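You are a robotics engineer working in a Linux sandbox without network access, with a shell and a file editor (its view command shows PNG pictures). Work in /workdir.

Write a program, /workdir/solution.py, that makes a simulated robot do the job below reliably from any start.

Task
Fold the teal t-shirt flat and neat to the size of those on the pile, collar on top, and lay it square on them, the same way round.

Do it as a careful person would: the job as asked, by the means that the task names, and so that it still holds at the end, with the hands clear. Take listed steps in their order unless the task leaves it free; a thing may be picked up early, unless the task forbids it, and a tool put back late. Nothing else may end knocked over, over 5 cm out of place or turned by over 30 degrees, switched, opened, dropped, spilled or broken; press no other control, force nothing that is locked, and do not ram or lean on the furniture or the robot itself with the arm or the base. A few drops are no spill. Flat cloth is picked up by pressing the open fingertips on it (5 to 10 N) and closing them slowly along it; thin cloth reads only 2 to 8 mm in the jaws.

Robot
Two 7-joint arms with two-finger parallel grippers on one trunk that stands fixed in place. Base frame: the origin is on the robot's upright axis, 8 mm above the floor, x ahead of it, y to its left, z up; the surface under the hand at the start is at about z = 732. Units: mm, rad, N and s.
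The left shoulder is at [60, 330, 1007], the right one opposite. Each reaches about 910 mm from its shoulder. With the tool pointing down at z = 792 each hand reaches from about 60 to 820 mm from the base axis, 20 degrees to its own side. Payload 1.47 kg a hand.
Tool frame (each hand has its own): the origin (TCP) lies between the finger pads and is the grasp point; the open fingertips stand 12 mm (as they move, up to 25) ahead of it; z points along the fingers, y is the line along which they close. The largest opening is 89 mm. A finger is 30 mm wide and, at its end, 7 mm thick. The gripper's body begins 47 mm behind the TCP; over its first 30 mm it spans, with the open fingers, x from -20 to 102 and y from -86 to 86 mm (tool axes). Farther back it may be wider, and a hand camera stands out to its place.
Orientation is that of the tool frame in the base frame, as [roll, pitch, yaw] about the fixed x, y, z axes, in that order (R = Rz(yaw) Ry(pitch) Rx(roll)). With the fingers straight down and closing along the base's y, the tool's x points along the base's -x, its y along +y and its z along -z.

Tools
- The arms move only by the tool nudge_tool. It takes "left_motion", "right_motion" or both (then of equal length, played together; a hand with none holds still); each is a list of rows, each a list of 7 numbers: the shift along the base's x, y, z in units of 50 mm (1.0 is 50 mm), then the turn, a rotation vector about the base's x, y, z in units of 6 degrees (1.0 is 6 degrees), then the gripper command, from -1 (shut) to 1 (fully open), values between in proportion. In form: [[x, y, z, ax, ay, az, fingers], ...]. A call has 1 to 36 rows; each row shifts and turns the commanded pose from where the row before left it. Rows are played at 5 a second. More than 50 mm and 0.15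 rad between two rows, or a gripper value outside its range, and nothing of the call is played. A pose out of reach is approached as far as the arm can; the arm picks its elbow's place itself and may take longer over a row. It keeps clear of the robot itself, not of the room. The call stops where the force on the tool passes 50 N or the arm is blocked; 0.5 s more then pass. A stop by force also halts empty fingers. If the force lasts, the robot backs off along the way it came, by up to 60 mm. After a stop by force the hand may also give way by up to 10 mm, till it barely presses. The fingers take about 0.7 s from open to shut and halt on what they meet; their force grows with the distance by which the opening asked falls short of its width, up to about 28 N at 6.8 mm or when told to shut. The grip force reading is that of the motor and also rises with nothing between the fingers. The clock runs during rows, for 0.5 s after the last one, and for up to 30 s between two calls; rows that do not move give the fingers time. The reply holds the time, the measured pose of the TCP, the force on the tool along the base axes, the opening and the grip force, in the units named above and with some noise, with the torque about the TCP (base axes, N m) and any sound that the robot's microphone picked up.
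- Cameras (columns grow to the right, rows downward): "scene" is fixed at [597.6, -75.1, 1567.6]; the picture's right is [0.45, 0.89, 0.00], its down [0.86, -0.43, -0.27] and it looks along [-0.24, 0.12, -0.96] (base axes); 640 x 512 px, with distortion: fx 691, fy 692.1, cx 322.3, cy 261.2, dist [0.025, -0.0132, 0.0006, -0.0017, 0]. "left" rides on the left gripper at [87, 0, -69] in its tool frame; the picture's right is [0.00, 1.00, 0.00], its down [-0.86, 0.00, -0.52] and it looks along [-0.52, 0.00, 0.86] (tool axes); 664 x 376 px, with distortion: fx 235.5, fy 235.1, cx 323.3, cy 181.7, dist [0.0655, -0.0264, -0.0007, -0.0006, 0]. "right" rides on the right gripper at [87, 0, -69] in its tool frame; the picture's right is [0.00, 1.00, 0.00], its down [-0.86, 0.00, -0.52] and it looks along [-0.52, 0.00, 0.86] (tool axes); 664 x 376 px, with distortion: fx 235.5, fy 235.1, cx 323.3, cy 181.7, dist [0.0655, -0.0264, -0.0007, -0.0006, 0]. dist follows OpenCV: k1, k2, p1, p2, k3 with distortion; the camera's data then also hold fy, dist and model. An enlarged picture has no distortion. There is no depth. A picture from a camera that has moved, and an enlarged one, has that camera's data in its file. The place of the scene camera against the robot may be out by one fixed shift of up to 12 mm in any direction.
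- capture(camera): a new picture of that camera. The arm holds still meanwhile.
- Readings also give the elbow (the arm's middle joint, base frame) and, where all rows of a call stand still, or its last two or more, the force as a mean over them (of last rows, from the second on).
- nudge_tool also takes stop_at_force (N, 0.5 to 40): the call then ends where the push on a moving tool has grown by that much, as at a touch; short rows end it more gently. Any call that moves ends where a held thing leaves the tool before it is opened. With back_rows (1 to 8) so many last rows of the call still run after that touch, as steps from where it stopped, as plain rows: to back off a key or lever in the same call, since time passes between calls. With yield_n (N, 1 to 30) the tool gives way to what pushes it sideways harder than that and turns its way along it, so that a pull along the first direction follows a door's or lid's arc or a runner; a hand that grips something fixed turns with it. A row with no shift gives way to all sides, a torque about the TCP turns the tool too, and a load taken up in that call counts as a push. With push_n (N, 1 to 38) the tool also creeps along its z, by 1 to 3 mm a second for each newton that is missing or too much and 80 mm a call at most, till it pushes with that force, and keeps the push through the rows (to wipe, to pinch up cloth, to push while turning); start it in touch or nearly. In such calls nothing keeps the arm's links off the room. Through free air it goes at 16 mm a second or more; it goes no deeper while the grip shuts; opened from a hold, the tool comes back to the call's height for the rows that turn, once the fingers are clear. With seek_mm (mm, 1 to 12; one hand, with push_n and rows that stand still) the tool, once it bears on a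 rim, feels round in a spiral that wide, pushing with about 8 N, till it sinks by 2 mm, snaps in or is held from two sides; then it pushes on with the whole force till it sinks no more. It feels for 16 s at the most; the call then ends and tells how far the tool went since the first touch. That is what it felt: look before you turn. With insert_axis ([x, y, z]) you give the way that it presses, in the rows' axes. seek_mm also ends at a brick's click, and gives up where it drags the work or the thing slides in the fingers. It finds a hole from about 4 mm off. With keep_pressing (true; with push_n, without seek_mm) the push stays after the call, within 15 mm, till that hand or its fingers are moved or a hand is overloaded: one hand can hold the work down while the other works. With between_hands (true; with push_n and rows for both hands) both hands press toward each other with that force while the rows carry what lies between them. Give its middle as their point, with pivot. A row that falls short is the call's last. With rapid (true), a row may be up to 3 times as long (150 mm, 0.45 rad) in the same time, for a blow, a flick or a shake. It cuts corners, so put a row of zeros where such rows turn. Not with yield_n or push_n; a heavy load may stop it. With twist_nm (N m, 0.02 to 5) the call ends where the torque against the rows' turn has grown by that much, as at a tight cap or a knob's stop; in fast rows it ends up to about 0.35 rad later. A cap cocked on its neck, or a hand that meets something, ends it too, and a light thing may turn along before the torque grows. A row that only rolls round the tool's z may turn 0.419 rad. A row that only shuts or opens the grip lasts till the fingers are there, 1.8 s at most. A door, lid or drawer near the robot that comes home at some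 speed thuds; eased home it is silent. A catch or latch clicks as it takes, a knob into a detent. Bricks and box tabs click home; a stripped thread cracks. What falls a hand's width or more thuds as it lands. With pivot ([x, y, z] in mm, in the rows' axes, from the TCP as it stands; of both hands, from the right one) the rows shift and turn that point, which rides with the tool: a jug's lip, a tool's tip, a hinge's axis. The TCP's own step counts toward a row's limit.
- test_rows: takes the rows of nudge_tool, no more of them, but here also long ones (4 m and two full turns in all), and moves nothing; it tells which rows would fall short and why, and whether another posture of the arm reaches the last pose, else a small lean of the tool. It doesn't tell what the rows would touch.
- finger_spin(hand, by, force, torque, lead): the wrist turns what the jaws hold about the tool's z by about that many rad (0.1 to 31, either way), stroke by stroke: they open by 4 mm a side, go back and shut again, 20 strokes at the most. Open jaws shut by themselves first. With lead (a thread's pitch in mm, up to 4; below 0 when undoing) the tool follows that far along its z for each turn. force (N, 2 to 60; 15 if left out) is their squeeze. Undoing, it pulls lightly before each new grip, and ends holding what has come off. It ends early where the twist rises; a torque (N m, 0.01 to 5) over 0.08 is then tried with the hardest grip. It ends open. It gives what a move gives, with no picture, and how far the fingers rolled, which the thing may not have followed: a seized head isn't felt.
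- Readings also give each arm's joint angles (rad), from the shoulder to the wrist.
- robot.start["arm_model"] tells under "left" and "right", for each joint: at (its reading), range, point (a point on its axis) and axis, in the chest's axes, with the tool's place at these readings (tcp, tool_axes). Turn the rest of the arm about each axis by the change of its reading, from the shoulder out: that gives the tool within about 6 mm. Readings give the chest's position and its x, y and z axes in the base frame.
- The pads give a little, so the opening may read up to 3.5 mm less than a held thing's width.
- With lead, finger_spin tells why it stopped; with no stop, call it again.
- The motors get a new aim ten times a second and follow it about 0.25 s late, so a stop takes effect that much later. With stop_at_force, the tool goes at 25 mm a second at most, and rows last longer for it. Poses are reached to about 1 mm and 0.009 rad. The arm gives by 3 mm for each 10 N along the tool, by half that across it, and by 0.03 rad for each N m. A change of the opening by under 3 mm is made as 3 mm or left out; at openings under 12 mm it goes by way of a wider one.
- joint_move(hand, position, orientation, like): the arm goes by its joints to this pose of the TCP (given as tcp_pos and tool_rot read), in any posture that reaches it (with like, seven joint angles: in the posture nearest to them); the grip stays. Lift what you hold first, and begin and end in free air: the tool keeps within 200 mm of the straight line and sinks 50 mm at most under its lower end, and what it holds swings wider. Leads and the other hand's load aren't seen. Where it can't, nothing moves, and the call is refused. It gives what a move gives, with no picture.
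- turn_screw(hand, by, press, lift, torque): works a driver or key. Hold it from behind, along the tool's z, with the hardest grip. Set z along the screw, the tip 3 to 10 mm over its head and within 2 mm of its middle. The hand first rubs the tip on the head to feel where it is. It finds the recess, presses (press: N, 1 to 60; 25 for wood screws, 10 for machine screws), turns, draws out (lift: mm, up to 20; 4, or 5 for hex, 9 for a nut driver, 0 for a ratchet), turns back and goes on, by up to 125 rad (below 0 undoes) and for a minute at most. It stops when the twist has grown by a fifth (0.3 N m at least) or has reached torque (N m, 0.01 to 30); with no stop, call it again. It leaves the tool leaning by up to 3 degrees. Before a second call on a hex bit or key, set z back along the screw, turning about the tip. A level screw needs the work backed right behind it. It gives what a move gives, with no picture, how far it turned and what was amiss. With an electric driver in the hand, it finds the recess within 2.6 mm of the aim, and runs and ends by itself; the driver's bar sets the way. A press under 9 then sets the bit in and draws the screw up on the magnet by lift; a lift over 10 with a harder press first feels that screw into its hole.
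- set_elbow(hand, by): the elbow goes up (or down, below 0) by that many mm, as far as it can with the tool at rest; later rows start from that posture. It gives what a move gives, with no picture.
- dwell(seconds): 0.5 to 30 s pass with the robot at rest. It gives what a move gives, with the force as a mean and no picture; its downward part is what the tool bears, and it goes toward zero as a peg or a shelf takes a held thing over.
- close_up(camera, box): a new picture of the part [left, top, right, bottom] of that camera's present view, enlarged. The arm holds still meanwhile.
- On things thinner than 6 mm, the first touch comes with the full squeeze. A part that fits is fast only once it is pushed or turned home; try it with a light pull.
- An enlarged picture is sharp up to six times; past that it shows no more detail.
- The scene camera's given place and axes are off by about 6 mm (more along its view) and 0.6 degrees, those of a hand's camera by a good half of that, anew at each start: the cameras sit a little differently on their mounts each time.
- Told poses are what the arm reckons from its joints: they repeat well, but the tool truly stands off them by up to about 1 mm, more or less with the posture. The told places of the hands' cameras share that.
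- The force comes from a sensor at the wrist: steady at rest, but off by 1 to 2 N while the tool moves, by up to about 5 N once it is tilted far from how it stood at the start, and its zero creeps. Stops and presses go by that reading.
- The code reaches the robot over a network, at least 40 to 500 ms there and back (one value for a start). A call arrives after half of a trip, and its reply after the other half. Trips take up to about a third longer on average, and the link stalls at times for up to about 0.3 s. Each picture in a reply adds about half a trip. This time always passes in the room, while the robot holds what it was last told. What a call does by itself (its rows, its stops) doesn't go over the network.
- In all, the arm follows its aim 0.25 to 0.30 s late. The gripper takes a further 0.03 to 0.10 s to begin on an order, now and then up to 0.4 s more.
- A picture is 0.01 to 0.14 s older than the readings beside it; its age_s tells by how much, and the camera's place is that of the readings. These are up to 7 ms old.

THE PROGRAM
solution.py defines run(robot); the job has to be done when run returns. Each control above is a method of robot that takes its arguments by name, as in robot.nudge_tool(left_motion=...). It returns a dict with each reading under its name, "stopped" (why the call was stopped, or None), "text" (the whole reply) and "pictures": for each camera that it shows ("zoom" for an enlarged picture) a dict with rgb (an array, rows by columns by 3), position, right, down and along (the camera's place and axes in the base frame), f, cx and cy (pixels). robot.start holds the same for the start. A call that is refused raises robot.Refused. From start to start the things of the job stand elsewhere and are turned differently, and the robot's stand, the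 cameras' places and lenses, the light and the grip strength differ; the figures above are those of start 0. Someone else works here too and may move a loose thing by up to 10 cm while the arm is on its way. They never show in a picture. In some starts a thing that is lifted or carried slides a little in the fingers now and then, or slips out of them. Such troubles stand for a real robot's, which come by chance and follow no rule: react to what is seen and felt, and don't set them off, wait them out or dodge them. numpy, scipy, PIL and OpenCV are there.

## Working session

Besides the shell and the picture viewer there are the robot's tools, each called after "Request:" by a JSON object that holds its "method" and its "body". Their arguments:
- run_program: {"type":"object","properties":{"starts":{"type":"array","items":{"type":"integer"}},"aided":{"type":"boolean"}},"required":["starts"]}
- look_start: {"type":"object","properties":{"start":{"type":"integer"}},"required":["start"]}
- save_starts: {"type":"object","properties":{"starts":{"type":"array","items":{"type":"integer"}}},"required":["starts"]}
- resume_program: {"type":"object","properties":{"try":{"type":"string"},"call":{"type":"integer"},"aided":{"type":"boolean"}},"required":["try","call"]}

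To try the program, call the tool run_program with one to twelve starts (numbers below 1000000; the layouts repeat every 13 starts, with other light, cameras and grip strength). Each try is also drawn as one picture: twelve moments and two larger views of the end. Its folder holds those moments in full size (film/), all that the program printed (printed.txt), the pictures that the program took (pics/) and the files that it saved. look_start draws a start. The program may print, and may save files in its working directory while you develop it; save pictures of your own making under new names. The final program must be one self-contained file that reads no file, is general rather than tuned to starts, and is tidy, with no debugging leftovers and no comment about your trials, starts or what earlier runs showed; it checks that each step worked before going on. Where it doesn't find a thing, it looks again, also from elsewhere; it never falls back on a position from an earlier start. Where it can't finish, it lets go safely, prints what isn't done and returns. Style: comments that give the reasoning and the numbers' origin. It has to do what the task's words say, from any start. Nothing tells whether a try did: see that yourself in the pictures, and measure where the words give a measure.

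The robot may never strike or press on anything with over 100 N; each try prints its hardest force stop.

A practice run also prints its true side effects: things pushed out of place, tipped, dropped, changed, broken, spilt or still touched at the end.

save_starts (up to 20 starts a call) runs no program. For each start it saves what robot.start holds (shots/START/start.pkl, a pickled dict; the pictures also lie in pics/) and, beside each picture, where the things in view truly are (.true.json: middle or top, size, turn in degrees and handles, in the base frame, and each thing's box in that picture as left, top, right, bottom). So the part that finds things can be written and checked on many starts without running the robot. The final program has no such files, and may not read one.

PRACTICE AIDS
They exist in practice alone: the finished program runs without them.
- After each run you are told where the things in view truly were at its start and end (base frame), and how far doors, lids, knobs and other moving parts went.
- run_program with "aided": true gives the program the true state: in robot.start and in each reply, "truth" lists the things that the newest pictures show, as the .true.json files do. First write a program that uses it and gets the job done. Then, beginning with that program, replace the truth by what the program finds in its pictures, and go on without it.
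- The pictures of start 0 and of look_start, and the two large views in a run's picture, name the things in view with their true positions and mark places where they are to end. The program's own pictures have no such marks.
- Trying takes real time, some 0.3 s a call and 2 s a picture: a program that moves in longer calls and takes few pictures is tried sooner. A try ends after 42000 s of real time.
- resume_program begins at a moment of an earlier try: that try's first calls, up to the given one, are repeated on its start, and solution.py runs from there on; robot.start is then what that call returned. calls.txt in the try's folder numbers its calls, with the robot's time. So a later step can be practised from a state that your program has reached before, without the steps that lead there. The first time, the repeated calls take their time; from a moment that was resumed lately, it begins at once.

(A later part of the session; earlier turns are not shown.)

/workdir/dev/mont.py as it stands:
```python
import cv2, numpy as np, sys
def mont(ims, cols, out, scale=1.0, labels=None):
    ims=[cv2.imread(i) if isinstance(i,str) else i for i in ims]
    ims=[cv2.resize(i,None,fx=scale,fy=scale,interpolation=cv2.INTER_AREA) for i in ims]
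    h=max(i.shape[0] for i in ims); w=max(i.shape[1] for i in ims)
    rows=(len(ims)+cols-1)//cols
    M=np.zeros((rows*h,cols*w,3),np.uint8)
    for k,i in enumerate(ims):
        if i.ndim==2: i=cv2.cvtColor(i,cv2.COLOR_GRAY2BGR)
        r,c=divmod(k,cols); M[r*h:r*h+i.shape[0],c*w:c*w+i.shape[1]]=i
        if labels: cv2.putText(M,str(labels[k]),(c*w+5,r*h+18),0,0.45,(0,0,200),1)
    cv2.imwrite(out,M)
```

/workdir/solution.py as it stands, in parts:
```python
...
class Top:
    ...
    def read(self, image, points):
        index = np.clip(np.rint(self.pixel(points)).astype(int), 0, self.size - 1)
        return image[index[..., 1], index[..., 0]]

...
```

```bash
cd /workdir && cat src/50_job.py; cat dev/b3.sh dev/variants.py; ls dev runs
```

```text
# -------------------------------------------------------------------- the job

V = dict(u=165, sbite=18, hemu=86, cuffu=(85, 82), cend=13, top=130, hbite=26, hend=16, short=22, rounds=9, stroke=6, over=12, slack=10, cu=52, grow=3, rake=0.25, low=12, open=44, drop=0, tries=1) #D


class Lay:
    """Where cloth is trailed out: its held edge ends at origin, and it runs off from there along `along`."""

    def __init__(self, origin, line, side):
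        # line points from the right hand to the left; the cloth lies to its left (side 1) or right (-1).
        self.origin, self.line, self.side = origin, line, side
        self.along = direction(line + side * np.pi / 2)

    def place(self, left, back):
        return self.origin + np.multiply.outer(back, self.along) + np.multiply.outer(left, direction(self.line))


class Job(Bench):

    # Spreading the shirt out

    def folding_effort(self, spot):
        """How hard it is to fold a flat shirt whose own point (u, v) lies at spot(u, v)."""
        cost = sum(weight * self.effort(spot(u, v), spot(-u, v)) for weight, u, v in ((0.5, 65, 395), (0.2, 65, 30)))
        for hem, cuff in ((spot(side * HEM[0], 35), spot(side * 225, 310)) for side in (1, -1)):
            cost += 0.3 * np.minimum(self.effort(hem, cuff), 80 + self.effort(hem) + self.effort(cuff))
        return cost

    def places_to_lay(self, shape, span, sides, later):
        """Where cloth of this shape can be laid, best first. later(lay) is the cost of the next steps there."""
        arms = self.arms
        depth = shape[:, 1].max()
        cover = traced(shape, 45)
        cover = np.vstack([cover, (cover + cover.mean(0)) / 2])
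        places = self.plan.xy[::3, ::3].reshape(-1, 2)
        places = places[(self.room(places) > -15) & (self.effort(places) < 200)]
        found = []
        for line, side in itertools.product(np.radians(np.arange(20, 161, 10)), sides):
            lay = Lay(places, line, side)
            under = Lay(places[:, None], line, side).place(*cover.T)
            cost = later(lay) + 3 * np.maximum(55 - self.plan.read(self.off_pile, under).min(1), 0)
            cost += np.maximum(45 - self.plan.read(self.on_table, under).min(1), 0) ** 2 / 25
            ends, starts = ([lay.place(left, back) for left in (span / 2, -span / 2)] for back in (0, 0.95 * depth + 25))
            for hand, end, start in zip(HANDS, ends, starts):
                cost += 0.5 * arms.lean_needed(hand, end, self.z) + 0.1 * arms.lean_needed(hand, start, self.z + depth)
                cost += np.abs(norm(end - arms.shoulder[hand][:2]) - 520) / 100
            cost += 200 * np.maximum(0.35 - self.abreast(*starts), 0) + 60 * (1 - self.abreast(*ends))
            found.append((cost.min(), Lay(places[np.argmin(cost)], line, side)))
        found.sort(key=lambda option: option[0])
        log('lays', [(int(c), int(np.degrees(l.line)), int(l.side)) for c, l in found[:5]]) #D
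        return [lay for cost, lay in found[:6] if cost < 600]

    def spread(self, spots, depth, lays, give, heap=False):
        """Lifts the shirt by two spots (the left hand's first), pulls them apart by up to `give`, and trails it out."""
        arms = self.arms
        if not all(spots):
            raise OutOfReach("the hands cannot get to the cloth there")
        left, right = (grips[0].place for grips in spots)
        span, middle, first = norm(left - right), (left + right) / 2, np.pi / 2 + wrap(bearing(left - right) - np.pi / 2)
        top = depth + 30

        def step(grip, centre, line, span, height):
            place = centre + (span if grip.hand == "left" else -span) / 2 * direction(line)
            return place, height, self.twisted(grip, place, line - first)

        def over(grip, back, span, height):
            return step(grip, lay.place(0, back), lay.line, span, height)

        def trail(grip, span):
            # The last step goes back a little, or what hangs ahead of the fingers would be tucked under.
            return [over(grip, back, span, height) for back, height in
                    ((0.95 * depth, depth), (0.58 * depth, 0.52 * depth), (65, 50), (-V['over'], 35), (0, 7))]

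        def route(_, grip):
            start = lay.place(0, 0.95 * depth)
            return [(grip.place, 25, STRAIGHT)] + [
                step(grip, middle + (start - middle) * share, first + (lay.line - first) * share, span - 8, top * share ** 0.6)
                for share in (0.33, 0.66, 1)] + trail(grip, span)[1::2]

        for lay in lays:
            try:
                grips, steps = self.choose(spots, route, tests=4)
                break
            except OutOfReach:
                continue
        else:
            raise OutOfReach("there is no place in reach to lay the shirt")
        log('lay', lay.origin, np.degrees(lay.line), lay.along, span) #D

        def poses(*both):
            return {hand: self.held(grip, *mine) for (hand, grip), mine in zip(grips.items(), both)}

        self.pinch(grips, steps, heap)
        self.go([(steps[0], 30)] + [(lifted, 60) for lifted in steps[1:4]])
        self.check_hold(HANDS)
        # 2.5 N pulls the edge straight. The hands run on a little, and a pinch lets go at about 6 N.
        arms.go([(poses(*(over(grip, 0.95 * depth, min(span + give, 520), top) for grip in grips.values())), 4)],
                stop_at_force=2.5)
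        self.check_hold(HANDS)
        span = norm(np.subtract(*(arms.aim[hand].point + arms.aim[hand].rot @ grips[hand].spot for hand in HANDS))) - V['slack']
        log('span', span) #D
        path = [(poses(*both), CARRY) for both in zip(*(trail(grip, span) for grip in grips.values()))]
        self.where = lay.place(0, depth / 2)
        self.go(path + self.release(path[-1][0], [-lay.along] * 2, 22))
        return lay

    def face_down(self, sight, left, right):
        """The sides of the line between two held places on which the shirt may be laid, to come face down."""
        side = leftward(unit(left - right)) @ (sight.centre - left)
        if abs(side) < 90:  # it is still a heap
            return 1, -1
        return [-np.sign(side) if sight.print_area > 500 else np.sign(side)]

    def by_corners(self, sight, corners, heap):
        spots = []
        for hand, corner in zip(HANDS, corners):
            inward = sight.inward(corner)
            spots.append(self.grips(corner + 16 * inward, leftward(inward), 50, 1.35, sweep=False, hands=[hand])
                         if heap else self.edge_grips(corner, inward, 30, 1.0, hands=[hand]))
        # Held wide, as by its sleeves, a shirt hangs less deep than by its hem.
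        span, depth = (380, 370) if heap else (450, 350) if norm(corners[0] - corners[1]) > 350 else (270, NECK[1])
        shape = OUTLINE if span == 270 else np.array([(-1, 0), (1, 0), (0.8, 1), (-0.8, 1)]) * (span / 2 + 30, depth - 20)

        # It is taken by its other end next, so the end that is held now may lie right at the table's edge.
        lays = self.places_to_lay(np.maximum(shape - (0, 20), (-999, 45)), span, self.face_down(sight, *corners),
                                  lambda lay: 0.7 * self.effort(lay.place(150, depth - 50), lay.place(-150, depth - 50)))
        return self.spread(spots, depth, lays, 260, heap=True)

    def corner_pairs(self, sight, lay):
        """Pairs of corners to take a shapeless shirt by, best first.

        What hung lowest is the shirt's other end, so taking its two corners soon leads to the hem."""
        pairs = sorted(itertools.combinations([tip for tip, _ in sight.tips()], 2), key=lambda pair: -norm(pair[0] - pair[1]))
        if lay:
            pairs.insert(0, [sight.edge[np.argmax(sight.edge @ (lay.along + side * direction(lay.line)))] for side in (0.8, -0.8)])
        return [(a, b) for a, b in pairs if norm(a - b) > 120][:6]

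    def by_shoulders(self, sight, shoulders, neck):
        """Hung by its shoulders, the shirt loses its twists and its sleeves fall out."""
        span = norm(shoulders[0] - shoulders[1])
        depth = np.interp(span / 2, (NECK[0], CUFF_TOP[0]), (NECK[1], CUFF_TOP[1])) + 10
        shape = (0, depth - 15) - np.clip(OUTLINE, (-230, 0), (230, NECK[1]))
        spots = [self.edge_grips(place, unit(neck.place((0, -330)) - place), V['sbite'], 1.0, hands=[hand])
                 for hand, place in zip(HANDS, shoulders)]
        lays = self.places_to_lay(shape, span, self.face_down(sight, *shoulders),
                                  lambda lay: self.folding_effort(lambda u, v: lay.place(u, depth - 15 - v)))
        return self.spread(spots, depth, lays, 70)

    def shoulder_pair(self, sight, neck):
        """Held just past its seams, a sleeve stays spread. One that is folded back must hang free instead."""
        own = neck.own(sight.edge)
        on_line = own[own[:, 1] > -0.5 * np.abs(own[:, 0]), 0]
        return sight.beside(neck, V['u'] if min(on_line.max(), -on_line.min()) > 185 else 125)

    def flatten(self):
        """Gets the shirt flat and face down where it can be folded; returns the sight of it and its frame."""
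        lay, hung = None, 0
        for _ in range(V['rounds']):
            sight = self.look()
            ways = [(self.by_corners, pair, lay is None) for pair in self.corner_pairs(sight, lay)]
            if neck := sight.neck():
                shirt, miss = fit_outline(sight.edge, BODY_TRACE, [Frame(neck.place((0, -NECK[1])), neck.angle)])
                sleeve = min(sight.reach(shirt, (side, 0), 200, 380) for side in (1, -1))
                effort = self.folding_effort(lambda u, v: shirt.place((u, v)))
                log('flat?', miss, sleeve, effort, sight.area, self.room(shirt.place(OUTLINE)).min()) #D
                # A curled cuff ends up inside the folds; it is put up with once hanging has not cured it.
                if (miss < 4 + 0.3 * hung and sleeve > CUFF_TOP[0] - 14 * max(hung, 1) and sight.print_area < 300
                        and effort < 250 and self.room(shirt.place(OUTLINE)).min() > 0):
                    return sight, shirt
                if hung < 3:
                    ways.insert(0, (self.by_shoulders, self.shoulder_pair(sight, neck), neck))
            for step, pair, more in ways:
                _DBG['name'] = step.__name__[3:]; log('by', _DBG['name']) #D
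                try:
                    lay = step(sight, pair if self.hands_for(*pair) == HANDS else pair[::-1], more)
                    hung = hung + 1 if step == self.by_shoulders else 0
                    break
                except OutOfReach:
                    continue
                except Setback as setback:
                    log('setback', setback) #D
                    self.let_go()
                    lay = None
                    break
            else:
                raise GiveUp("the hands cannot get to the shirt")
        self.look() #D
        raise GiveUp("the shirt would not lie flat")

    # Folding

    def fold(self, spots, creases, way, top, end, tilt, stroke, attempt, draw=0.0):
        """Carries spots along `way`, each to its mirror image in its crease, and strokes them down there.

        With draw, the whole shirt is first pulled that far the other way."""
        def route(number, grip):
            radius = (creases[number] - grip.place) @ way
            height = top or 15 + 0.5 * radius
            steps = [(grip.place + (2 * radius * share - draw) * way, rise * height + (1 - rise) * end[number] * (share > 0.5),
                      swing(-way, tilt * min(1, 1.5 * share)))
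                     for share, rise in ((0.03, 0.3), (0.15, 0.7), (0.35, 1), (0.65, 1), (0.85, 0.7), (0.97, 0.3), (1, 0))]
            return [(grip.place - back * way, 20, STRAIGHT) for back in (0, draw) if draw] + steps

        grips, steps = self.choose(spots, route)
        self.pinch(grips, steps, deeper=0.7 * attempt)
        self.go([(step, 35) for step in steps])
        self.check_hold(grips)
        self.go(self.release(steps[-1], [way] * 2, stroke))

    def see_folded(self, shirt, sides):
        """Checks that the shirt lies flat with just these sides folded in; returns the sight of it and its frame."""
        sight = self.look(6)
        unmoved = np.all([side * BODY_TRACE[:, 0] < 70 for side in (0, *sides)], 0)
        creases = [(side * V['hemu'], v) for side in sides for v in range(10, 400, 20)]
        shirt, miss = fit_outline(sight.edge, np.vstack([BODY_TRACE[unmoved], *creases]),
                                  [shirt, Frame(sight.centre - 210 * shirt.along, shirt.angle)])
        own = shirt.own(sight.edge)
        log('widths', miss, np.ptp(own[:, 1]), np.array([[sight.reach(shirt, (s, 0), v - 10, v + 10) for v in (15, 100, 200, 300, 385)] for s in (1, -1)])) #D
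        reaches = {side: np.max(side * own[:, 0]) for side in (1, -1)}
        if (miss > 6.5 or abs(np.ptp(own[:, 1]) - NECK[1]) > 22
                or any(reach > WIDTH / 2 + 12 if side in sides else reach < 195 for side, reach in reaches.items())):
            raise Setback("a side is not folded as it should be")
        return sight, shirt

    def fold_side(self, side, sight, shirt, attempt):
        out = side * shirt.across
        own = shirt.own(sight.edge)
        cuff = sight.edge[np.argmax(side * own[:, 0] * (own[:, 1] > 230))]
        edges = [sight.edge_along(shirt.place((side * 110, 45 + 15 * attempt)), out),
                 sight.edge_along(cuff - 45 * out - 10 * shirt.along, out)]
        log('side', [shirt.own(e).round() for e in edges]) #D
        spots = [self.edge_grips(edge, -out, 18 + 5 * attempt) for edge in edges]
        creases = [shirt.place((side * u, 0)) for u in (V['hemu'], V['cuffu'][side < 0])]
        ends = [7, 9 if side > 0 else V['cend']]
        if attempt < 2:
            with contextlib.suppress(OutOfReach):
                return self.fold(spots, creases, -out, None, ends, 0.5, 18, attempt)
        for k in (0, 1):
            self.fold(spots[k:k + 1], creases[k:], -out, None, ends[k:], 0.5, 18, attempt)

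    def fold_in_half(self, sight, shirt, attempt):
        # The strip's own middle line, from its two ends.
        ends = [shirt.place(((sight.reach(shirt, (1, 0), v - 30, v + 30) - sight.reach(shirt, (-1, 0), v - 30, v + 30)) / 2, v))
                for v in (60, 350)]
        strip = Frame(sight.edge_along(ends[0], -shirt.along), bearing(ends[1] - ends[0]))
        neck = sight.reach(strip, (0, 1), -70, 70)
        edges = [sight.edge_along(strip.place((side * (sight.reach(strip, (side, 0), 360, 390) - 19), 350)), strip.along)
                 for side in (1, -1)]
        beyond = NECK[1] - CORNER[1] + V['short']
        crease = strip.place((0, (neck - beyond) / 2))
        draw = min(range(0, 161, 40), key=lambda draw: draw / 5 + self.effort(*strip.place([(72, draw - 50), (-72, draw - 50)])) ** 2 / 200)
        log('half', neck, draw, [strip.own(e).round() for e in edges]) #D
        self.where = strip.place((0, 80 + draw))
        spots = [self.edge_grips(edge, -strip.along, V['hbite'] + 4 * attempt, 1.15) for edge in edges]
        for draw in (draw, draw / 2, draw + 40):
            with contextlib.suppress(OutOfReach):
                return self.fold(spots, [crease] * 2, -strip.along, V['top'], [V['hend']] * 2, 0, 28, attempt, draw)
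        raise OutOfReach("the hands cannot fold the shirt in half where it lies")

    def see_packet(self, angle):
        """Checks that the shirt is folded to the pile's size, print up; returns the sight of it and its frame."""
        sight = self.look(10)
        packet, miss = fit_outline(sight.edge, traced(FOLDED, 5), [Frame(sight.centre, angle)])
        size = np.ptp(packet.own(sight.edge), axis=0)
        log('size', size, miss, sight.print_area, sight.area / size.prod()) #D
        if miss > 9 or np.abs(size - (WIDTH, LENGTH)).max() > 24 or sight.print_area < 1000:
            raise Setback("the folded shirt is not the size and shape of the others")
        return sight, packet

    # Putting it on the pile

    def put_on_pile(self, sight, packet, attempt):
        fold = -sight.reach(packet, (0, -1), -60, 60)
        length = sight.reach(packet, (0, 1), -70, 70) - fold
        drop = 412 - length - 26 + V['drop']
        edges = [sight.edge_along(packet.place((side * 50, fold + drop)), side * packet.across) for side in (1, -1)]
        packet = Frame(packet.place((packet.own(np.mean(edges, 0))[0], fold)), packet.angle)
        goal = Frame(self.pile.place((0, -length / 2 - 3)), self.pile.angle)
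        twist, half, height = wrap(goal.angle - packet.angle), norm(edges[0] - edges[1]) / 2, self.pile_height
        log('packet', length, 2 * half, np.degrees(twist)) #D

        def route(number, grip):
            u = (V['cu'] + V['grow']) * (1 - 2 * number)
            steps = [(packet.place((u, drop * np.cos(a) + 25 * np.sin(a))), 10 + drop * np.sin(a), STRAIGHT) for a in (0.15, 0.6, 1.1)]
            for share in (0, 0.33, 0.66, 1):
                frame = Frame(packet.place((0, 20)) * (1 - share) + goal.place((0, -20)) * share, packet.angle + twist * share)
                steps.append((frame.place((u, 0)), drop + height + 35, turn(UP, twist * share)))
            return steps + [(goal.place((u, drop * np.cos(a) - 20 * np.sin(a))), height + V['low'] + (drop - 25) * np.sin(a), turn(UP, twist))
                            for a in (1.57, 1.1, 0.7, 0.35, 0.12, 0)]

        grips, steps = self.choose([self.edge_grips(edge, -side * packet.across, half - V['cu'], 0.4, rake=V['rake'])
                                    for side, edge in zip((1, -1), edges)], route)
        self.pinch(grips, steps, layers=3, deeper=0.7 * attempt)
        self.go([(step, 35) for step in steps[:7]])
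        dump('over', dict(pile=(self.pile.origin, self.pile.angle), z=self.z + height, pics=[self.arms.picture(h) for h in grips])) #D
        self.check_hold(grips)
        self.go([(step, 30) for step in steps[7:]])
        self.where = self.pile.origin
        self.go(self.release(steps[-1], [goal.across, -goal.across], V['stroke'], V['open']))

    def see_placed(self):
        _DBG['name'] = 'placed' #D
        sight = self.look(self.pile_height + 10, self.placer)
        own = self.pile.own(sight.edge)
        log('placed', own.min(0), own.max(0)) #D
        side_view(self, self.placer) #D

    # The whole job

    def insist(self, step, seen, see):
        """Does a step. After a setback it is tried again, as long as see() finds the shirt as it was before."""
        for attempt in range(3):
            try:
                return step(*seen, attempt)
            except OutOfReach:
                raise
            except Setback as setback:
                log('setback', setback); _DBG['name'] = 'again' #D
                self.let_go()
                seen = see()
        raise Setback("the hands keep missing the cloth")

    def fold_and_stack(self):
        sight, shirt = self.flatten()
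        _DBG['shirt'] = (shirt.origin.tolist(), float(shirt.angle)) #D
        folded = []
        for side in (1, -1):
            self.insist(functools.partial(self.fold_side, side), (sight, shirt), lambda: self.see_folded(shirt, folded))
            folded.append(side)
            _DBG['name'] = f'side{side}' #D
            sight, shirt = self.see_folded(shirt, folded)
        self.insist(self.fold_in_half, (sight, shirt), lambda: self.see_folded(shirt, folded))
        _DBG['name'] = 'half' #D
        sight, packet = self.see_packet(shirt.angle + np.pi)
        if abs(twist := wrap(self.pile.angle - packet.angle)) > 0.6:
            self.spin(sight, twist)
            sight, packet = self.see_packet(self.pile.angle)
        self.insist(self.put_on_pile, (sight, packet), lambda: self.see_packet(packet.angle))
        self.see_placed()


def run(robot):
    V.update(VARIANTS.get(round(10 * robot.start['pictures']['scene']['position'][0]), {})); log('variant', V) #D
    job = Job(robot)
    try:
        job.survey()
        for _ in range(V['tries']):
            try:
                return job.fold_and_stack()
            except Setback as setback:
                log('restart', setback); _DBG['name'] = 'restart' #D
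                trouble = setback
                job.let_go()
    except (Setback, GiveUp) as reason:
        import traceback; log(traceback.format_exc()) #D
        trouble = reason
        job.let_go()
    print("Not done:", trouble)
cd /workdir; dev/build.sh 00_head.py 05_dbg.py 10_see.py 20_arms.py 30_shirt.py 40_bench.py 50_job.py
import pickle,sys
def add(starts,variants):
    d={round(10*pickle.load(open(f'/workdir/shots/{s}/start.pkl','rb'))['pictures']['scene']['position'][0]):v for s,v in zip(starts,variants)}
    assert len(d)==len(starts)
    s=open('/workdir/solution.py').read().replace('VARIANTS = {}','VARIANTS = '+repr(d)); open('/workdir/solution.py','w').write(s)
dev:
L.sh
b2.sh
b3.sh
base.py
build.sh
bx.sh
geo.py
last.sh
lib.py
m.sh
mock.py
mont.py
ms.sh
pinch.py
resume.py
sheet.py
t_col.py
t_col2.py
t_col3.py
t_f.py
t_m.py
t_neck.py
t_rec.py
t_table.py
t_x.py
tz.py
variants.py
z.py

runs:
002_start2
003_start0
004_start0
004_start1
004_start12
004_start5
004_start6
004_start7
005_start0
005_start1
005_start10
005_start11
005_start13
005_start3
005_start4
005_start5
005_start6
005_start7
005_start8
005_start9
006_start0
006_start1
006_start10
006_start12
006_start13
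006_start3
006_start4
006_start5
006_start6
006_start7
006_start8
006_start9
007_start5
008_start5
009_start5
010_start5
011_start5
012_start5
013_start5
014_start5
015_start0
015_start1
015_start10
015_start11
015_start12
015_start3
015_start4
015_start5
015_start6
015_start7
015_start8
015_start9
016_start9
017_start9
018_start0
018_start1
018_start11
018_start12
018_start13
018_start3
018_start4
018_start5
018_start6
018_start7
018_start8
018_start9
019_start9
020_start0
020_start1
020_start11
020_start12
020_start13
020_start3
020_start4
020_start5
020_start6
020_start7
020_start8
020_start9
```

```bash
cd /workdir && bash dev/b3.sh && python3 -c "
import sys; sys.path.insert(0,'dev'); import variants
S=[0,1,3,4,5,6,7,8,9,11,12,13]
VV=[dict(u=165),dict(u=175,grow=9),dict(u=160,stroke=25,cend=18),dict(u=170,grow=9,stroke=25),dict(u=165,cend=18,stroke=40),dict(u=180,grow=6),
dict(u=165,hemu=83,cuffu=(82,80),grow=6,stroke=25),dict(u=165),dict(u=170,hemu=83,cuffu=(82,80),cend=18,low=6),dict(u=160,grow=9,stroke=40),dict(u=175,cend=18,grow=12),dict(u=165,short=30,grow=6)]
variants.add(S,VV)" && python3 -c "import ast;ast.parse(open('/workdir/solution.py').read())"
```

```text
1430 solution.py
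```

Request:
{"method": "run_program", "body": {"starts": [0,1,3,4,5,6,7,8,9,11,12,13], "aided": true}}

```text
start 0: the program ran to its end; ended at 196 s after 88 calls; force stops 0; side effects: none; picture: runs/021_start0/film.png
truly, at the start (base frame, mm): teal t-shirt middle [540.0, 31.0, 758.0], its own corners (two of the hem, then the upper outer ends) [[553.0, 16.0, 734.0], [552.0, 83.0, 734.0], [550.0, 125.0, 738.0], [562.0, -66.0, 733.0]], the middle of its top edge [597.0, 131.0, 734.0], 24% lying open; folded orange t-shirt middle [463.0, -245.0, 764.0], turned -102.0 degrees; folded white t-shirt middle [472.0, -248.0, 742.0], turned -104.0 degrees
truly, at the end (base frame, mm): teal t-shirt middle [436.0, -234.0, 788.0], its own corners (two of the hem, then the upper outer ends) [[525.0, -235.0, 775.0], [372.0, -152.0, 734.0], [411.0, -294.0, 775.0], [449.0, -284.0, 787.0]], the middle of its top edge [563.0, -268.0, 776.0], 28% lying open; folded orange t-shirt middle [463.0, -245.0, 764.0], turned -102.0 degrees; folded white t-shirt middle [472.0, -248.0, 742.0], turned -104.0 degrees

start 1: the program ran to its end; ended at 210 s after 104 calls; force stops 0; side effects: none; picture: runs/021_start1/film.png
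truly, at the start (base frame, mm): teal t-shirt middle [583.0, -67.0, 766.0], its own corners (two of the hem, then the upper outer ends) [[602.0, -67.0, 742.0], [549.0, -26.0, 742.0], [516.0, 0.0, 746.0], [671.0, -112.0, 741.0]], the middle of its top edge [541.0, 40.0, 742.0], 24% lying open; folded orange t-shirt middle [546.0, -301.0, 772.0], turned -60.0 degrees; folded white t-shirt middle [552.0, -295.0, 751.0], turned -62.0 degrees
truly, at the end (base frame, mm): teal t-shirt middle [533.0, -302.0, 799.0], its own corners (two of the hem, then the upper outer ends) [[586.0, -239.0, 790.0], [614.0, -294.0, 793.0], [519.0, -342.0, 815.0], [503.0, -288.0, 805.0]], the middle of its top edge [639.0, -255.0, 784.0], 27% lying open; folded orange t-shirt middle [546.0, -301.0, 772.0], turned -60.0 degrees; folded white t-shirt middle [552.0, -295.0, 751.0], turned -62.0 degrees

start 3: the program ran to its end; ended at 225 s after 104 calls; force stops 0; side effects: none; picture: runs/021_start3/film.png
truly, at the start (base frame, mm): teal t-shirt middle [378.0, -57.0, 769.0], its own corners (two of the hem, then the upper outer ends) [[396.0, -63.0, 745.0], [360.0, -7.0, 745.0], [337.0, 29.0, 749.0], [446.0, -128.0, 744.0]], the middle of its top edge [374.0, 58.0, 745.0], 24% lying open; folded orange t-shirt middle [446.0, -394.0, 775.0], turned -98.0 degrees; folded white t-shirt middle [456.0, -397.0, 753.0], turned -101.0 degrees
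truly, at the end (base frame, mm): teal t-shirt middle [436.0, -399.0, 800.0], its own corners (two of the hem, then the upper outer ends) [[522.0, -378.0, 794.0], [502.0, -419.0, 799.0], [427.0, -351.0, 806.0], [447.0, -442.0, 799.0]], the middle of its top edge [546.0, -421.0, 787.0], 25% lying open; folded orange t-shirt middle [446.0, -394.0, 775.0], turned -98.0 degrees; folded white t-shirt middle [456.0, -397.0, 753.0], turned -101.0 degrees

start 4: the program ran to its end; ended at 248 s after 97 calls; force stops 0; side effects: none; picture: runs/021_start4/film.png
truly, at the start (base frame, mm): teal t-shirt middle [581.0, 59.0, 761.0], its own corners (two of the hem, then the upper outer ends) [[600.0, 58.0, 737.0], [549.0, 102.0, 737.0], [517.0, 129.0, 741.0], [667.0, 10.0, 737.0]], the middle of its top edge [544.0, 168.0, 737.0], 24% lying open; folded orange t-shirt middle [639.0, -298.0, 767.0], turned -101.0 degrees
truly, at the end (base frame, mm): teal t-shirt middle [645.0, 72.0, 739.0], its own corners (two of the hem, then the upper outer ends) [[420.0, -86.0, 738.0], [421.0, 223.0, 745.0], [790.0, 239.0, 746.0], [749.0, -154.0, 748.0]], the middle of its top edge [833.0, 80.0, 737.0], 93% lying open; folded orange t-shirt middle [639.0, -298.0, 767.0], turned -101.0 degrees
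Not done: the shirt would not lie flat

start 5: the program ran to its end; ended at 280 s after 137 calls; force stops 0; side effects: none; picture: runs/021_start5/film.png
truly, at the start (base frame, mm): teal t-shirt middle [573.0, -106.0, 757.0], its own corners (two of the hem, then the upper outer ends) [[589.0, -116.0, 732.0], [568.0, -53.0, 732.0], [554.0, -13.0, 736.0], [622.0, -192.0, 732.0]], the middle of its top edge [597.0, 6.0, 733.0], 24% lying open; folded orange t-shirt middle [534.0, -350.0, 762.0], turned -83.0 degrees; folded white t-shirt middle [545.0, -343.0, 741.0], turned -85.0 degrees
truly, at the end (base frame, mm): teal t-shirt middle [528.0, -357.0, 790.0], its own corners (two of the hem, then the upper outer ends) [[594.0, -312.0, 781.0], [601.0, -387.0, 782.0], [526.0, -309.0, 791.0], [551.0, -397.0, 791.0]], the middle of its top edge [639.0, -352.0, 774.0], 25% lying open; folded orange t-shirt middle [534.0, -350.0, 762.0], turned -83.0 degrees; folded white t-shirt middle [545.0, -343.0, 741.0], turned -85.0 degrees

start 6: the program ran to its end; ended at 230 s after 114 calls; force stops 0; side effects: none; picture: runs/021_start6/film.png
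truly, at the start (base frame, mm): teal t-shirt middle [510.0, -10.0, 762.0], its own corners (two of the hem, then the upper outer ends) [[528.0, -14.0, 737.0], [487.0, 38.0, 737.0], [460.0, 71.0, 741.0], [585.0, -74.0, 737.0]], the middle of its top edge [494.0, 104.0, 737.0], 24% lying open; folded orange t-shirt middle [471.0, -217.0, 767.0], turned -106.0 degrees; folded white t-shirt middle [480.0, -214.0, 746.0], turned -108.0 degrees
truly, at the end (base frame, mm): teal t-shirt middle [466.0, -210.0, 794.0], its own corners (two of the hem, then the upper outer ends) [[559.0, -217.0, 785.0], [533.0, -269.0, 786.0], [470.0, -177.0, 787.0], [458.0, -159.0, 789.0]], the middle of its top edge [572.0, -239.0, 779.0], 25% lying open; folded orange t-shirt middle [471.0, -217.0, 767.0], turned -106.0 degrees; folded white t-shirt middle [480.0, -214.0, 746.0], turned -108.0 degrees

start 7: the program ran to its end; ended at 157 s after 68 calls; force stops 0; side effects: none; picture: runs/021_start7/film.png
truly, at the start (base frame, mm): teal t-shirt middle [517.0, -64.0, 771.0], its own corners (two of the hem, then the upper outer ends) [[534.0, -74.0, 747.0], [510.0, -11.0, 747.0], [495.0, 28.0, 751.0], [570.0, -148.0, 746.0]], the middle of its top edge [537.0, 49.0, 747.0], 24% lying open; folded orange t-shirt middle [613.0, -346.0, 777.0], turned -68.0 degrees; folded white t-shirt middle [621.0, -339.0, 756.0], turned -70.0 degrees
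truly, at the end (base frame, mm): teal t-shirt middle [459.0, 49.0, 761.0], its own corners (two of the hem, then the upper outer ends) [[388.0, 13.0, 753.0], [384.0, 71.0, 756.0], [454.0, 7.0, 754.0], [443.0, 92.0, 762.0]], the middle of its top edge [346.0, 42.0, 747.0], 25% lying open
Not done: the folded shirt is not the size and shape of the others

start 8: the program ran to its end; ended at 212 s after 78 calls; force stops 0; side effects: none; picture: runs/021_start8/film.png
truly, at the start (base frame, mm): teal t-shirt middle [640.0, 20.0, 759.0], its own corners (two of the hem, then the upper outer ends) [[655.0, 9.0, 735.0], [638.0, 73.0, 735.0], [626.0, 114.0, 739.0], [684.0, -69.0, 735.0]], the middle of its top edge [670.0, 131.0, 735.0], 24% lying open; folded orange t-shirt middle [712.0, -269.0, 765.0], turned -72.0 degrees; folded white t-shirt middle [721.0, -257.0, 744.0], turned -75.0 degrees
truly, at the end (base frame, mm): teal t-shirt middle [694.0, 305.0, 751.0], its own corners (two of the hem, then the upper outer ends) [[651.0, 279.0, 735.0], [620.0, 418.0, 759.0], [952.0, 263.0, 742.0], [590.0, 244.0, 735.0]], the middle of its top edge [754.0, 333.0, 735.0], 30% lying open
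Not done: the hands cannot get to the shirt

start 9: the program ran to its end; ended at 149 s after 70 calls; force stops 0; side effects: none; picture: runs/021_start9/film.png
truly, at the start (base frame, mm): teal t-shirt middle [586.0, 18.0, 761.0], its own corners (two of the hem, then the upper outer ends) [[605.0, 16.0, 736.0], [557.0, 63.0, 736.0], [527.0, 92.0, 740.0], [669.0, -36.0, 736.0]], the middle of its top edge [556.0, 129.0, 736.0], 24% lying open; folded orange t-shirt middle [541.0, -379.0, 766.0], turned -70.0 degrees; folded white t-shirt middle [549.0, -371.0, 745.0], turned -73.0 degrees
truly, at the end (base frame, mm): teal t-shirt middle [431.0, 5.0, 750.0], its own corners (two of the hem, then the upper outer ends) [[347.0, -13.0, 743.0], [341.0, 36.0, 746.0], [439.0, -68.0, 745.0], [403.0, 56.0, 748.0]], the middle of its top edge [325.0, 18.0, 737.0], 25% lying open
Not done: the folded shirt is not the size and shape of the others

start 11: the program ran to its end; ended at 210 s after 96 calls; force stops 0; side effects: none; picture: runs/021_start11/film.png
truly, at the start (base frame, mm): teal t-shirt middle [516.0, 141.0, 769.0], its own corners (two of the hem, then the upper outer ends) [[535.0, 140.0, 745.0], [486.0, 186.0, 745.0], [455.0, 214.0, 749.0], [599.0, 89.0, 744.0]], the middle of its top edge [484.0, 252.0, 745.0], 24% lying open; folded orange t-shirt middle [533.0, -142.0, 775.0], turned -79.0 degrees; folded white t-shirt middle [544.0, -131.0, 753.0], turned -81.0 degrees
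truly, at the end (base frame, mm): teal t-shirt middle [415.0, 258.0, 756.0], its own corners (two of the hem, then the upper outer ends) [[480.0, 314.0, 752.0], [501.0, 254.0, 752.0], [429.0, 317.0, 752.0], [411.0, 238.0, 753.0]], the middle of its top edge [532.0, 298.0, 745.0], 28% lying open
Not done: the hands keep missing the cloth

start 12: the program ran to its end; ended at 191 s after 89 calls; force stops 0; side effects: none; picture: runs/021_start12/film.png
truly, at the start (base frame, mm): teal t-shirt middle [543.0, 49.0, 770.0], its own corners (two of the hem, then the upper outer ends) [[555.0, 35.0, 745.0], [551.0, 101.0, 746.0], [547.0, 143.0, 750.0], [569.0, -47.0, 745.0]], the middle of its top edge [594.0, 152.0, 746.0], 24% lying open; folded orange t-shirt middle [557.0, -343.0, 775.0], turned -83.0 degrees; folded white t-shirt middle [568.0, -331.0, 754.0], turned -85.0 degrees
truly, at the end (base frame, mm): teal t-shirt middle [554.0, -352.0, 803.0], its own corners (two of the hem, then the upper outer ends) [[630.0, -308.0, 794.0], [634.0, -386.0, 793.0], [551.0, -303.0, 813.0], [568.0, -391.0, 814.0]], the middle of its top edge [653.0, -330.0, 787.0], 25% lying open; folded orange t-shirt middle [557.0, -343.0, 775.0], turned -83.0 degrees; folded white t-shirt middle [568.0, -331.0, 754.0], turned -85.0 degrees

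start 13: the program ran to its end; ended at 192 s after 96 calls; force stops 0; side effects: none; picture: runs/021_start13/film.png
truly, at the start (base frame, mm): teal t-shirt middle [408.0, -256.0, 776.0], its own corners (two of the hem, then the upper outer ends) [[420.0, -271.0, 751.0], [419.0, -204.0, 751.0], [418.0, -162.0, 755.0], [429.0, -353.0, 751.0]], the middle of its top edge [464.0, -156.0, 751.0], 24% lying open; folded orange t-shirt middle [330.0, -532.0, 781.0], turned -102.0 degrees; folded white t-shirt middle [339.0, -535.0, 760.0], turned -104.0 degrees
truly, at the end (base frame, mm): teal t-shirt middle [319.0, -533.0, 808.0], its own corners (two of the hem, then the upper outer ends) [[397.0, -521.0, 799.0], [382.0, -569.0, 801.0], [305.0, -495.0, 800.0], [340.0, -568.0, 805.0]], the middle of its top edge [426.0, -553.0, 793.0], 26% lying open; folded orange t-shirt middle [330.0, -532.0, 781.0], turned -102.0 degrees; folded white t-shirt middle [340.0, -535.0, 760.0], turned -104.0 degrees
```

```bash
cd /workdir; cat dev/L.sh; for s in 0 1 3 4 5 6 7 8 9 11 12 13; do echo "== $s"; grep -E "\] (by|flat\?|setback|restart|size|placed|packet|half|no way)" runs/021_start$s/log.txt | sed 's/^\[[^]]*\] //' | tr '\n' ';' | cut -c1-1100; echo; done
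```

```text
grep -v truth /workdir/runs/$1/log.txt | sed -E 's/^\[ *[0-9]+ +/[/; s/array//g' | cut -c1-${2:-170}
== 0
by corners;by corners;flat? 6.8 214.56 5.59 135372.0 -27.5;by shoulders;flat? 1.91 243.46 19.64 145480.0 41.47;half 428.52 0 [array([ 65., 416.]), array([-69., 420.])];size [189, 228] 5.67 3092.0 0.87;size [186, 226] 6.03 2552.0 0.88;packet 226.41 175.0 7.6;placed [-106, -132] [88, 114];

== 1
by corners;by corners;flat? 7.6 182.28 5.13 127864.0 -12.5;by shoulders;flat? 2.07 203.68 16.55 138796.0 53.42;by shoulders;flat? 2.09 201.72 15.25 139528.0 43.41;by shoulders;flat? 1.68 201.18 16.41 134104.0 31.45;half 428.51 0 [array([ 69., 413.]), array([-68., 426.])];size [183, 235] 4.04 3016.0 0.92;size [183, 234] 4.04 2828.0 0.91;packet 233.58 183.0 -9.88;placed [-100, -103] [93, 114];

== 3
by corners;by corners;flat? 4.14 173.75 0.21 130596.0 -2.5;by shoulders;flat? 2.0 184.6 0.0 134688.0 51.44;by shoulders;flat? 2.23 189.6 0.0 136492.0 59.39;by shoulders;flat? 2.68 239.17 0.0 142432.0 50.41;half 429.44 0 [array([ 64., 414.]), array([-67., 431.])];size [185, 223] 6.34 3928.0 0.9;size [183, 223] 6.47 3148.0 0.9;packet 222.62 172.0 6.16;placed [-89, -100] [104, 114];

== 4
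by corners;by corners;flat? 10.56 172.43 11.93 121856.0 2.5;by shoulders;flat? 4.16 182.81 31.19 133276.0 45.45;by shoulders;flat? 4.5 190.98 23.88 136308.0 46.44;by shoulders;flat? 4.45 193.51 22.94 136352.0 30.45;by corners;flat? 8.94 181.25 10.49 128556.0 -12.5;by shoulders;flat? 3.76 191.87 23.32 136980.0 29.47;by shoulders;flat? 3.45 198.04 23.74 137096.0 35.45;by shoulders;

== 5
by corners;by corners;flat? 14.17 170.59 4.57 112244.0 -7.5;by shoulders;flat? 1.8 184.04 15.48 137568.0 61.44;by shoulders;flat? 2.72 175.25 15.27 134540.0 47.42;by shoulders;flat? 2.18 190.4 13.6 139648.0 50.45;by corners;flat? 5.68 201.66 3.27 134564.0 -7.5;by shoulders;flat? 2.91 221.67 10.54 143368.0 37.5;by shoulders;flat? 2.84 239.5 10.88 146228.0 42.5;setback the left hand has no cloth;half 429.84 0 [array([ 63., 416.]), array([-65., 428.])];size [184, 226] 3.96 4128.0 0.94;size [185, 229] 3.89 3700.0 0.92;packet 228.57 183.0 -6.88;placed [-94, -95] [105, 115];

== 6
by corners;by corners;flat? 4.03 201.85 8.22 133540.0 47.42;by shoulders;setback the left hand has no cloth;flat? 4.33 202.57 8.21 132756.0 47.42;by shoulders;flat? 1.88 199.69 9.37 139484.0 27.47;by shoulders;flat? 1.92 196.1 8.51 138564.0 57.42;by shoulders;flat? 2.64 199.1 7.03 137940.0 41.47;half 426.44 40 [array([ 65., 407.]), array([-64., 426.])];size [179, 222] 6.69 3876.0 0.92;size [179, 219] 7.3 3076.0 0.93;packet 218.72 181.0 17.5;placed [-99, -97] [90, 112];

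== 7
by corners;by corners;flat? 9.9 225.03 3.95 127680.0 -2.5;by shoulders;flat? 4.08 238.58 13.33 141388.0 47.5;half 425.35 0 [array([ 64., 407.]), array([-63., 420.])];size [174, 215] 9.95 3400.0 0.92;restart the folded shirt is not the size and shape of the others;

== 8
by corners;by corners;flat? 14.78 216.49 31.18 116896.0 -47.5;by shoulders;flat? 2.36 182.37 107.74 134308.0 6.47;by shoulders;setback an arm fell short;flat? 2.86 185.89 105.35 130312.0 7.5;by shoulders;by corners;by corners;by corners;by corners;by corners;by corners;by corners;by corners;by corners;

== 9
by corners;by corners;flat? 15.29 226.01 0.0 125988.0 -22.5;by shoulders;flat? 4.03 243.53 6.42 143588.0 40.5;half 429.56 0 [array([ 60., 419.]), array([-63., 429.])];size [179, 214] 9.05 4032.0 0.91;restart the folded shirt is not the size and shape of the others;

== 11
by corners;by corners;flat? 9.47 229.74 285.43 131920.0 -47.5;by shoulders;flat? 2.86 242.64 23.36 144868.0 26.5;half 431.17 40 [array([ 64., 422.]), array([-68., 416.])];size [188, 231] 4.85 3292.0 0.89;size [188, 235] 4.16 2764.0 0.89;packet 234.73 185.0 -6.76;setback an arm fell short;size [187, 235] 4.07 2852.0 0.89;packet 234.69 186.0 -6.82;setback an arm fell short;size [188, 236] 4.09 2796.0 0.89;packet 235.41 184.0 -6.5;setback an arm fell short;size [188, 234] 4.0 2864.0 0.89;restart the hands keep missing the cloth;

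== 12
by corners;by corners;flat? 11.39 221.24 4.87 128608.0 -42.5;by shoulders;flat? 2.21 241.87 16.83 144760.0 42.5;half 430.59 0 [array([ 67., 417.]), array([-67., 420.])];size [187, 221] 5.56 3012.0 0.91;size [190, 222] 5.45 2696.0 0.89;packet 219.91 181.0 -3.69;placed [-90, -94] [107, 112];

== 13
by corners;by corners;flat? 6.43 223.6 0.0 133172.0 -26.47;by shoulders;flat? 4.57 243.73 1.19 144052.0 37.5;by shoulders;flat? 3.12 241.38 0.06 144844.0 52.5;half 427.6 0 [array([ 70., 415.]), array([-72., 424.])];size [198, 228] 3.2 3092.0 0.91;size [200, 228] 3.43 2648.0 0.9;packet 227.87 188.0 4.15;placed [-98, -104] [106, 112];
```

```bash
cd /workdir && cat dev/z.py; python3 dev/z.py '021_*' 'placed|xside' 0.55 4
```

```text
import sys,glob,re,os; sys.path.insert(0,'/workdir/dev')
from mont import *
# z.py 'run dir glob' regex scale cols
fs=[f for d in sorted(glob.glob('/workdir/runs/'+sys.argv[1]),key=lambda d:(d.split('/')[-1][:3],int(re.findall(r'start(\d+)',d)[0]))) for f in sorted(glob.glob(d+'/z*.jpg')) if re.search(sys.argv[2],os.path.basename(f))]
mont(fs,int(sys.argv[4]),'/workdir/view/o.png',float(sys.argv[3]),[f.split('/')[-2].replace('start','')+' '+os.path.basename(f)[1:-4] for f in fs])
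```

View /workdir/view/o.png

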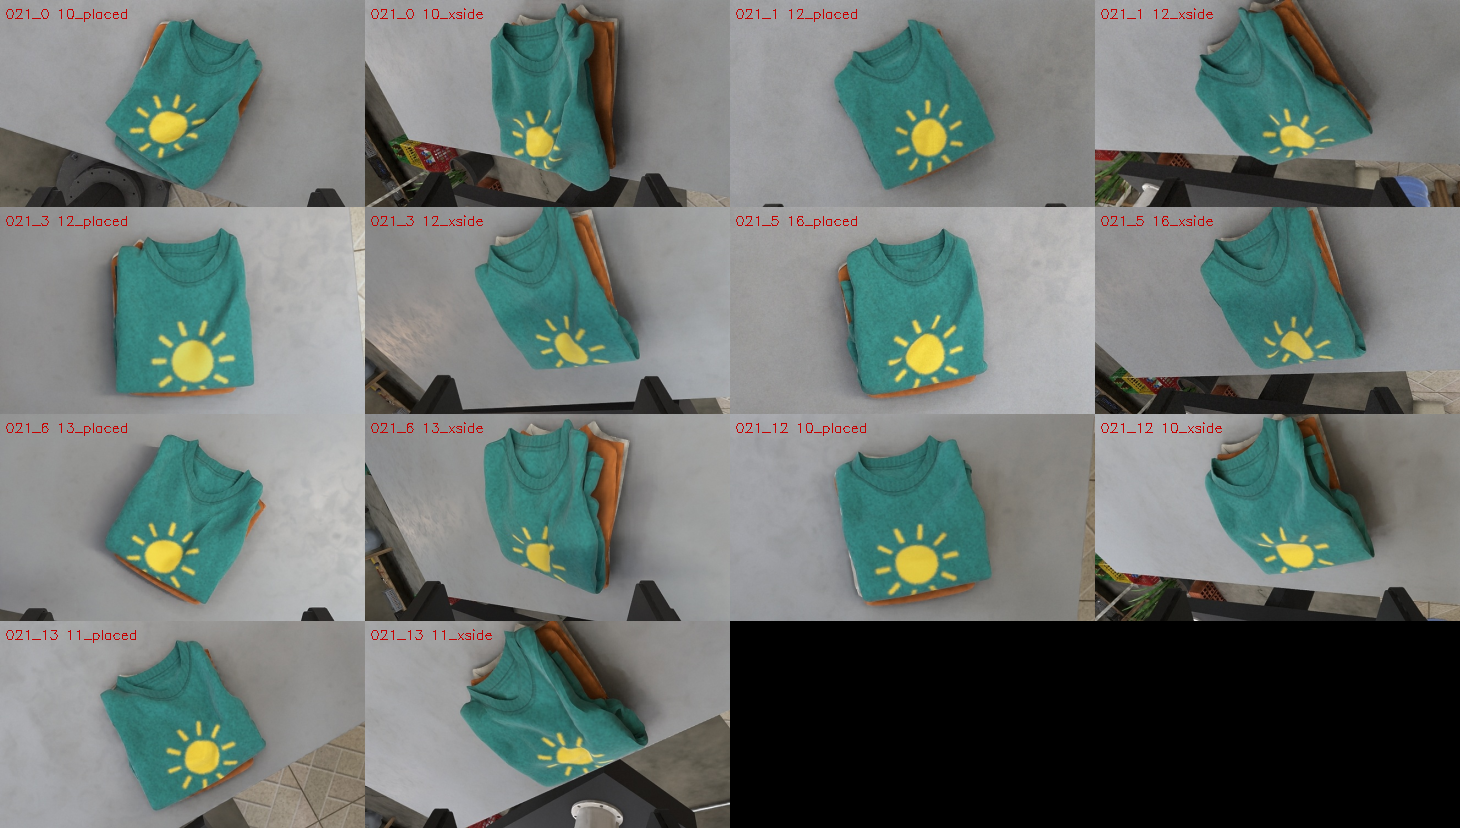

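```bash
cd /workdir && cat dev/sheet.py; HALF=290 python3 dev/sheet.py 021 'corners|shoulders' 0.62 1,3,4,5,6 9
```

```text
import sys,glob,re,os; sys.path.insert(0,'dev')
from mont import *
# sheet.py RUN pattern scale [starts] : one row per start
run,pat,scale=sys.argv[1],sys.argv[2],float(sys.argv[3])
dirs=sorted(glob.glob(f'runs/{run}_*'),key=lambda d:int(re.findall(r'start(\d+)',d)[0]))
if len(sys.argv)>4 and sys.argv[4]!='-': dirs=[d for d in dirs if re.findall(r'start(\d+)',d)[0] in sys.argv[4].split(',')]
cols=int(sys.argv[5]) if len(sys.argv)>5 else 0
half=int(os.environ.get('HALF',170))
def crop(f):
    im=cv2.imread(f); b,g,r=cv2.split(im.astype(float)); m=((np.minimum(b,g)-r)/(np.maximum(b,g)+8)>0.3)&(g>50)
    c=np.argwhere(m); c=((np.percentile(c,1,0)+np.percentile(c,99,0))/2).astype(int) if len(c) else np.array(im.shape[:2])//2
    im=cv2.copyMakeBorder(im,half,half,half,half,0); return im[c[0]:c[0]+2*half,c[1]:c[1]+2*half]
rows=[[f for f in sorted(glob.glob(d+'/v*.jpg')) if re.search(pat,os.path.basename(f))] for d in dirs]
n=max(map(len,rows)); ims=[];lab=[]
for d,r in zip(dirs,rows):
    for k in range(len(r) if cols else n):
        ims.append(crop(r[k]) if k<len(r) else np.zeros((10,10,3),np.uint8)); lab.append(re.findall(r'start(\d+)',d)[0]+' '+os.path.basename(r[k])[1:-4] if k<len(r) else '')
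mont(ims,cols or n,'view/o.png',scale,lab)
```

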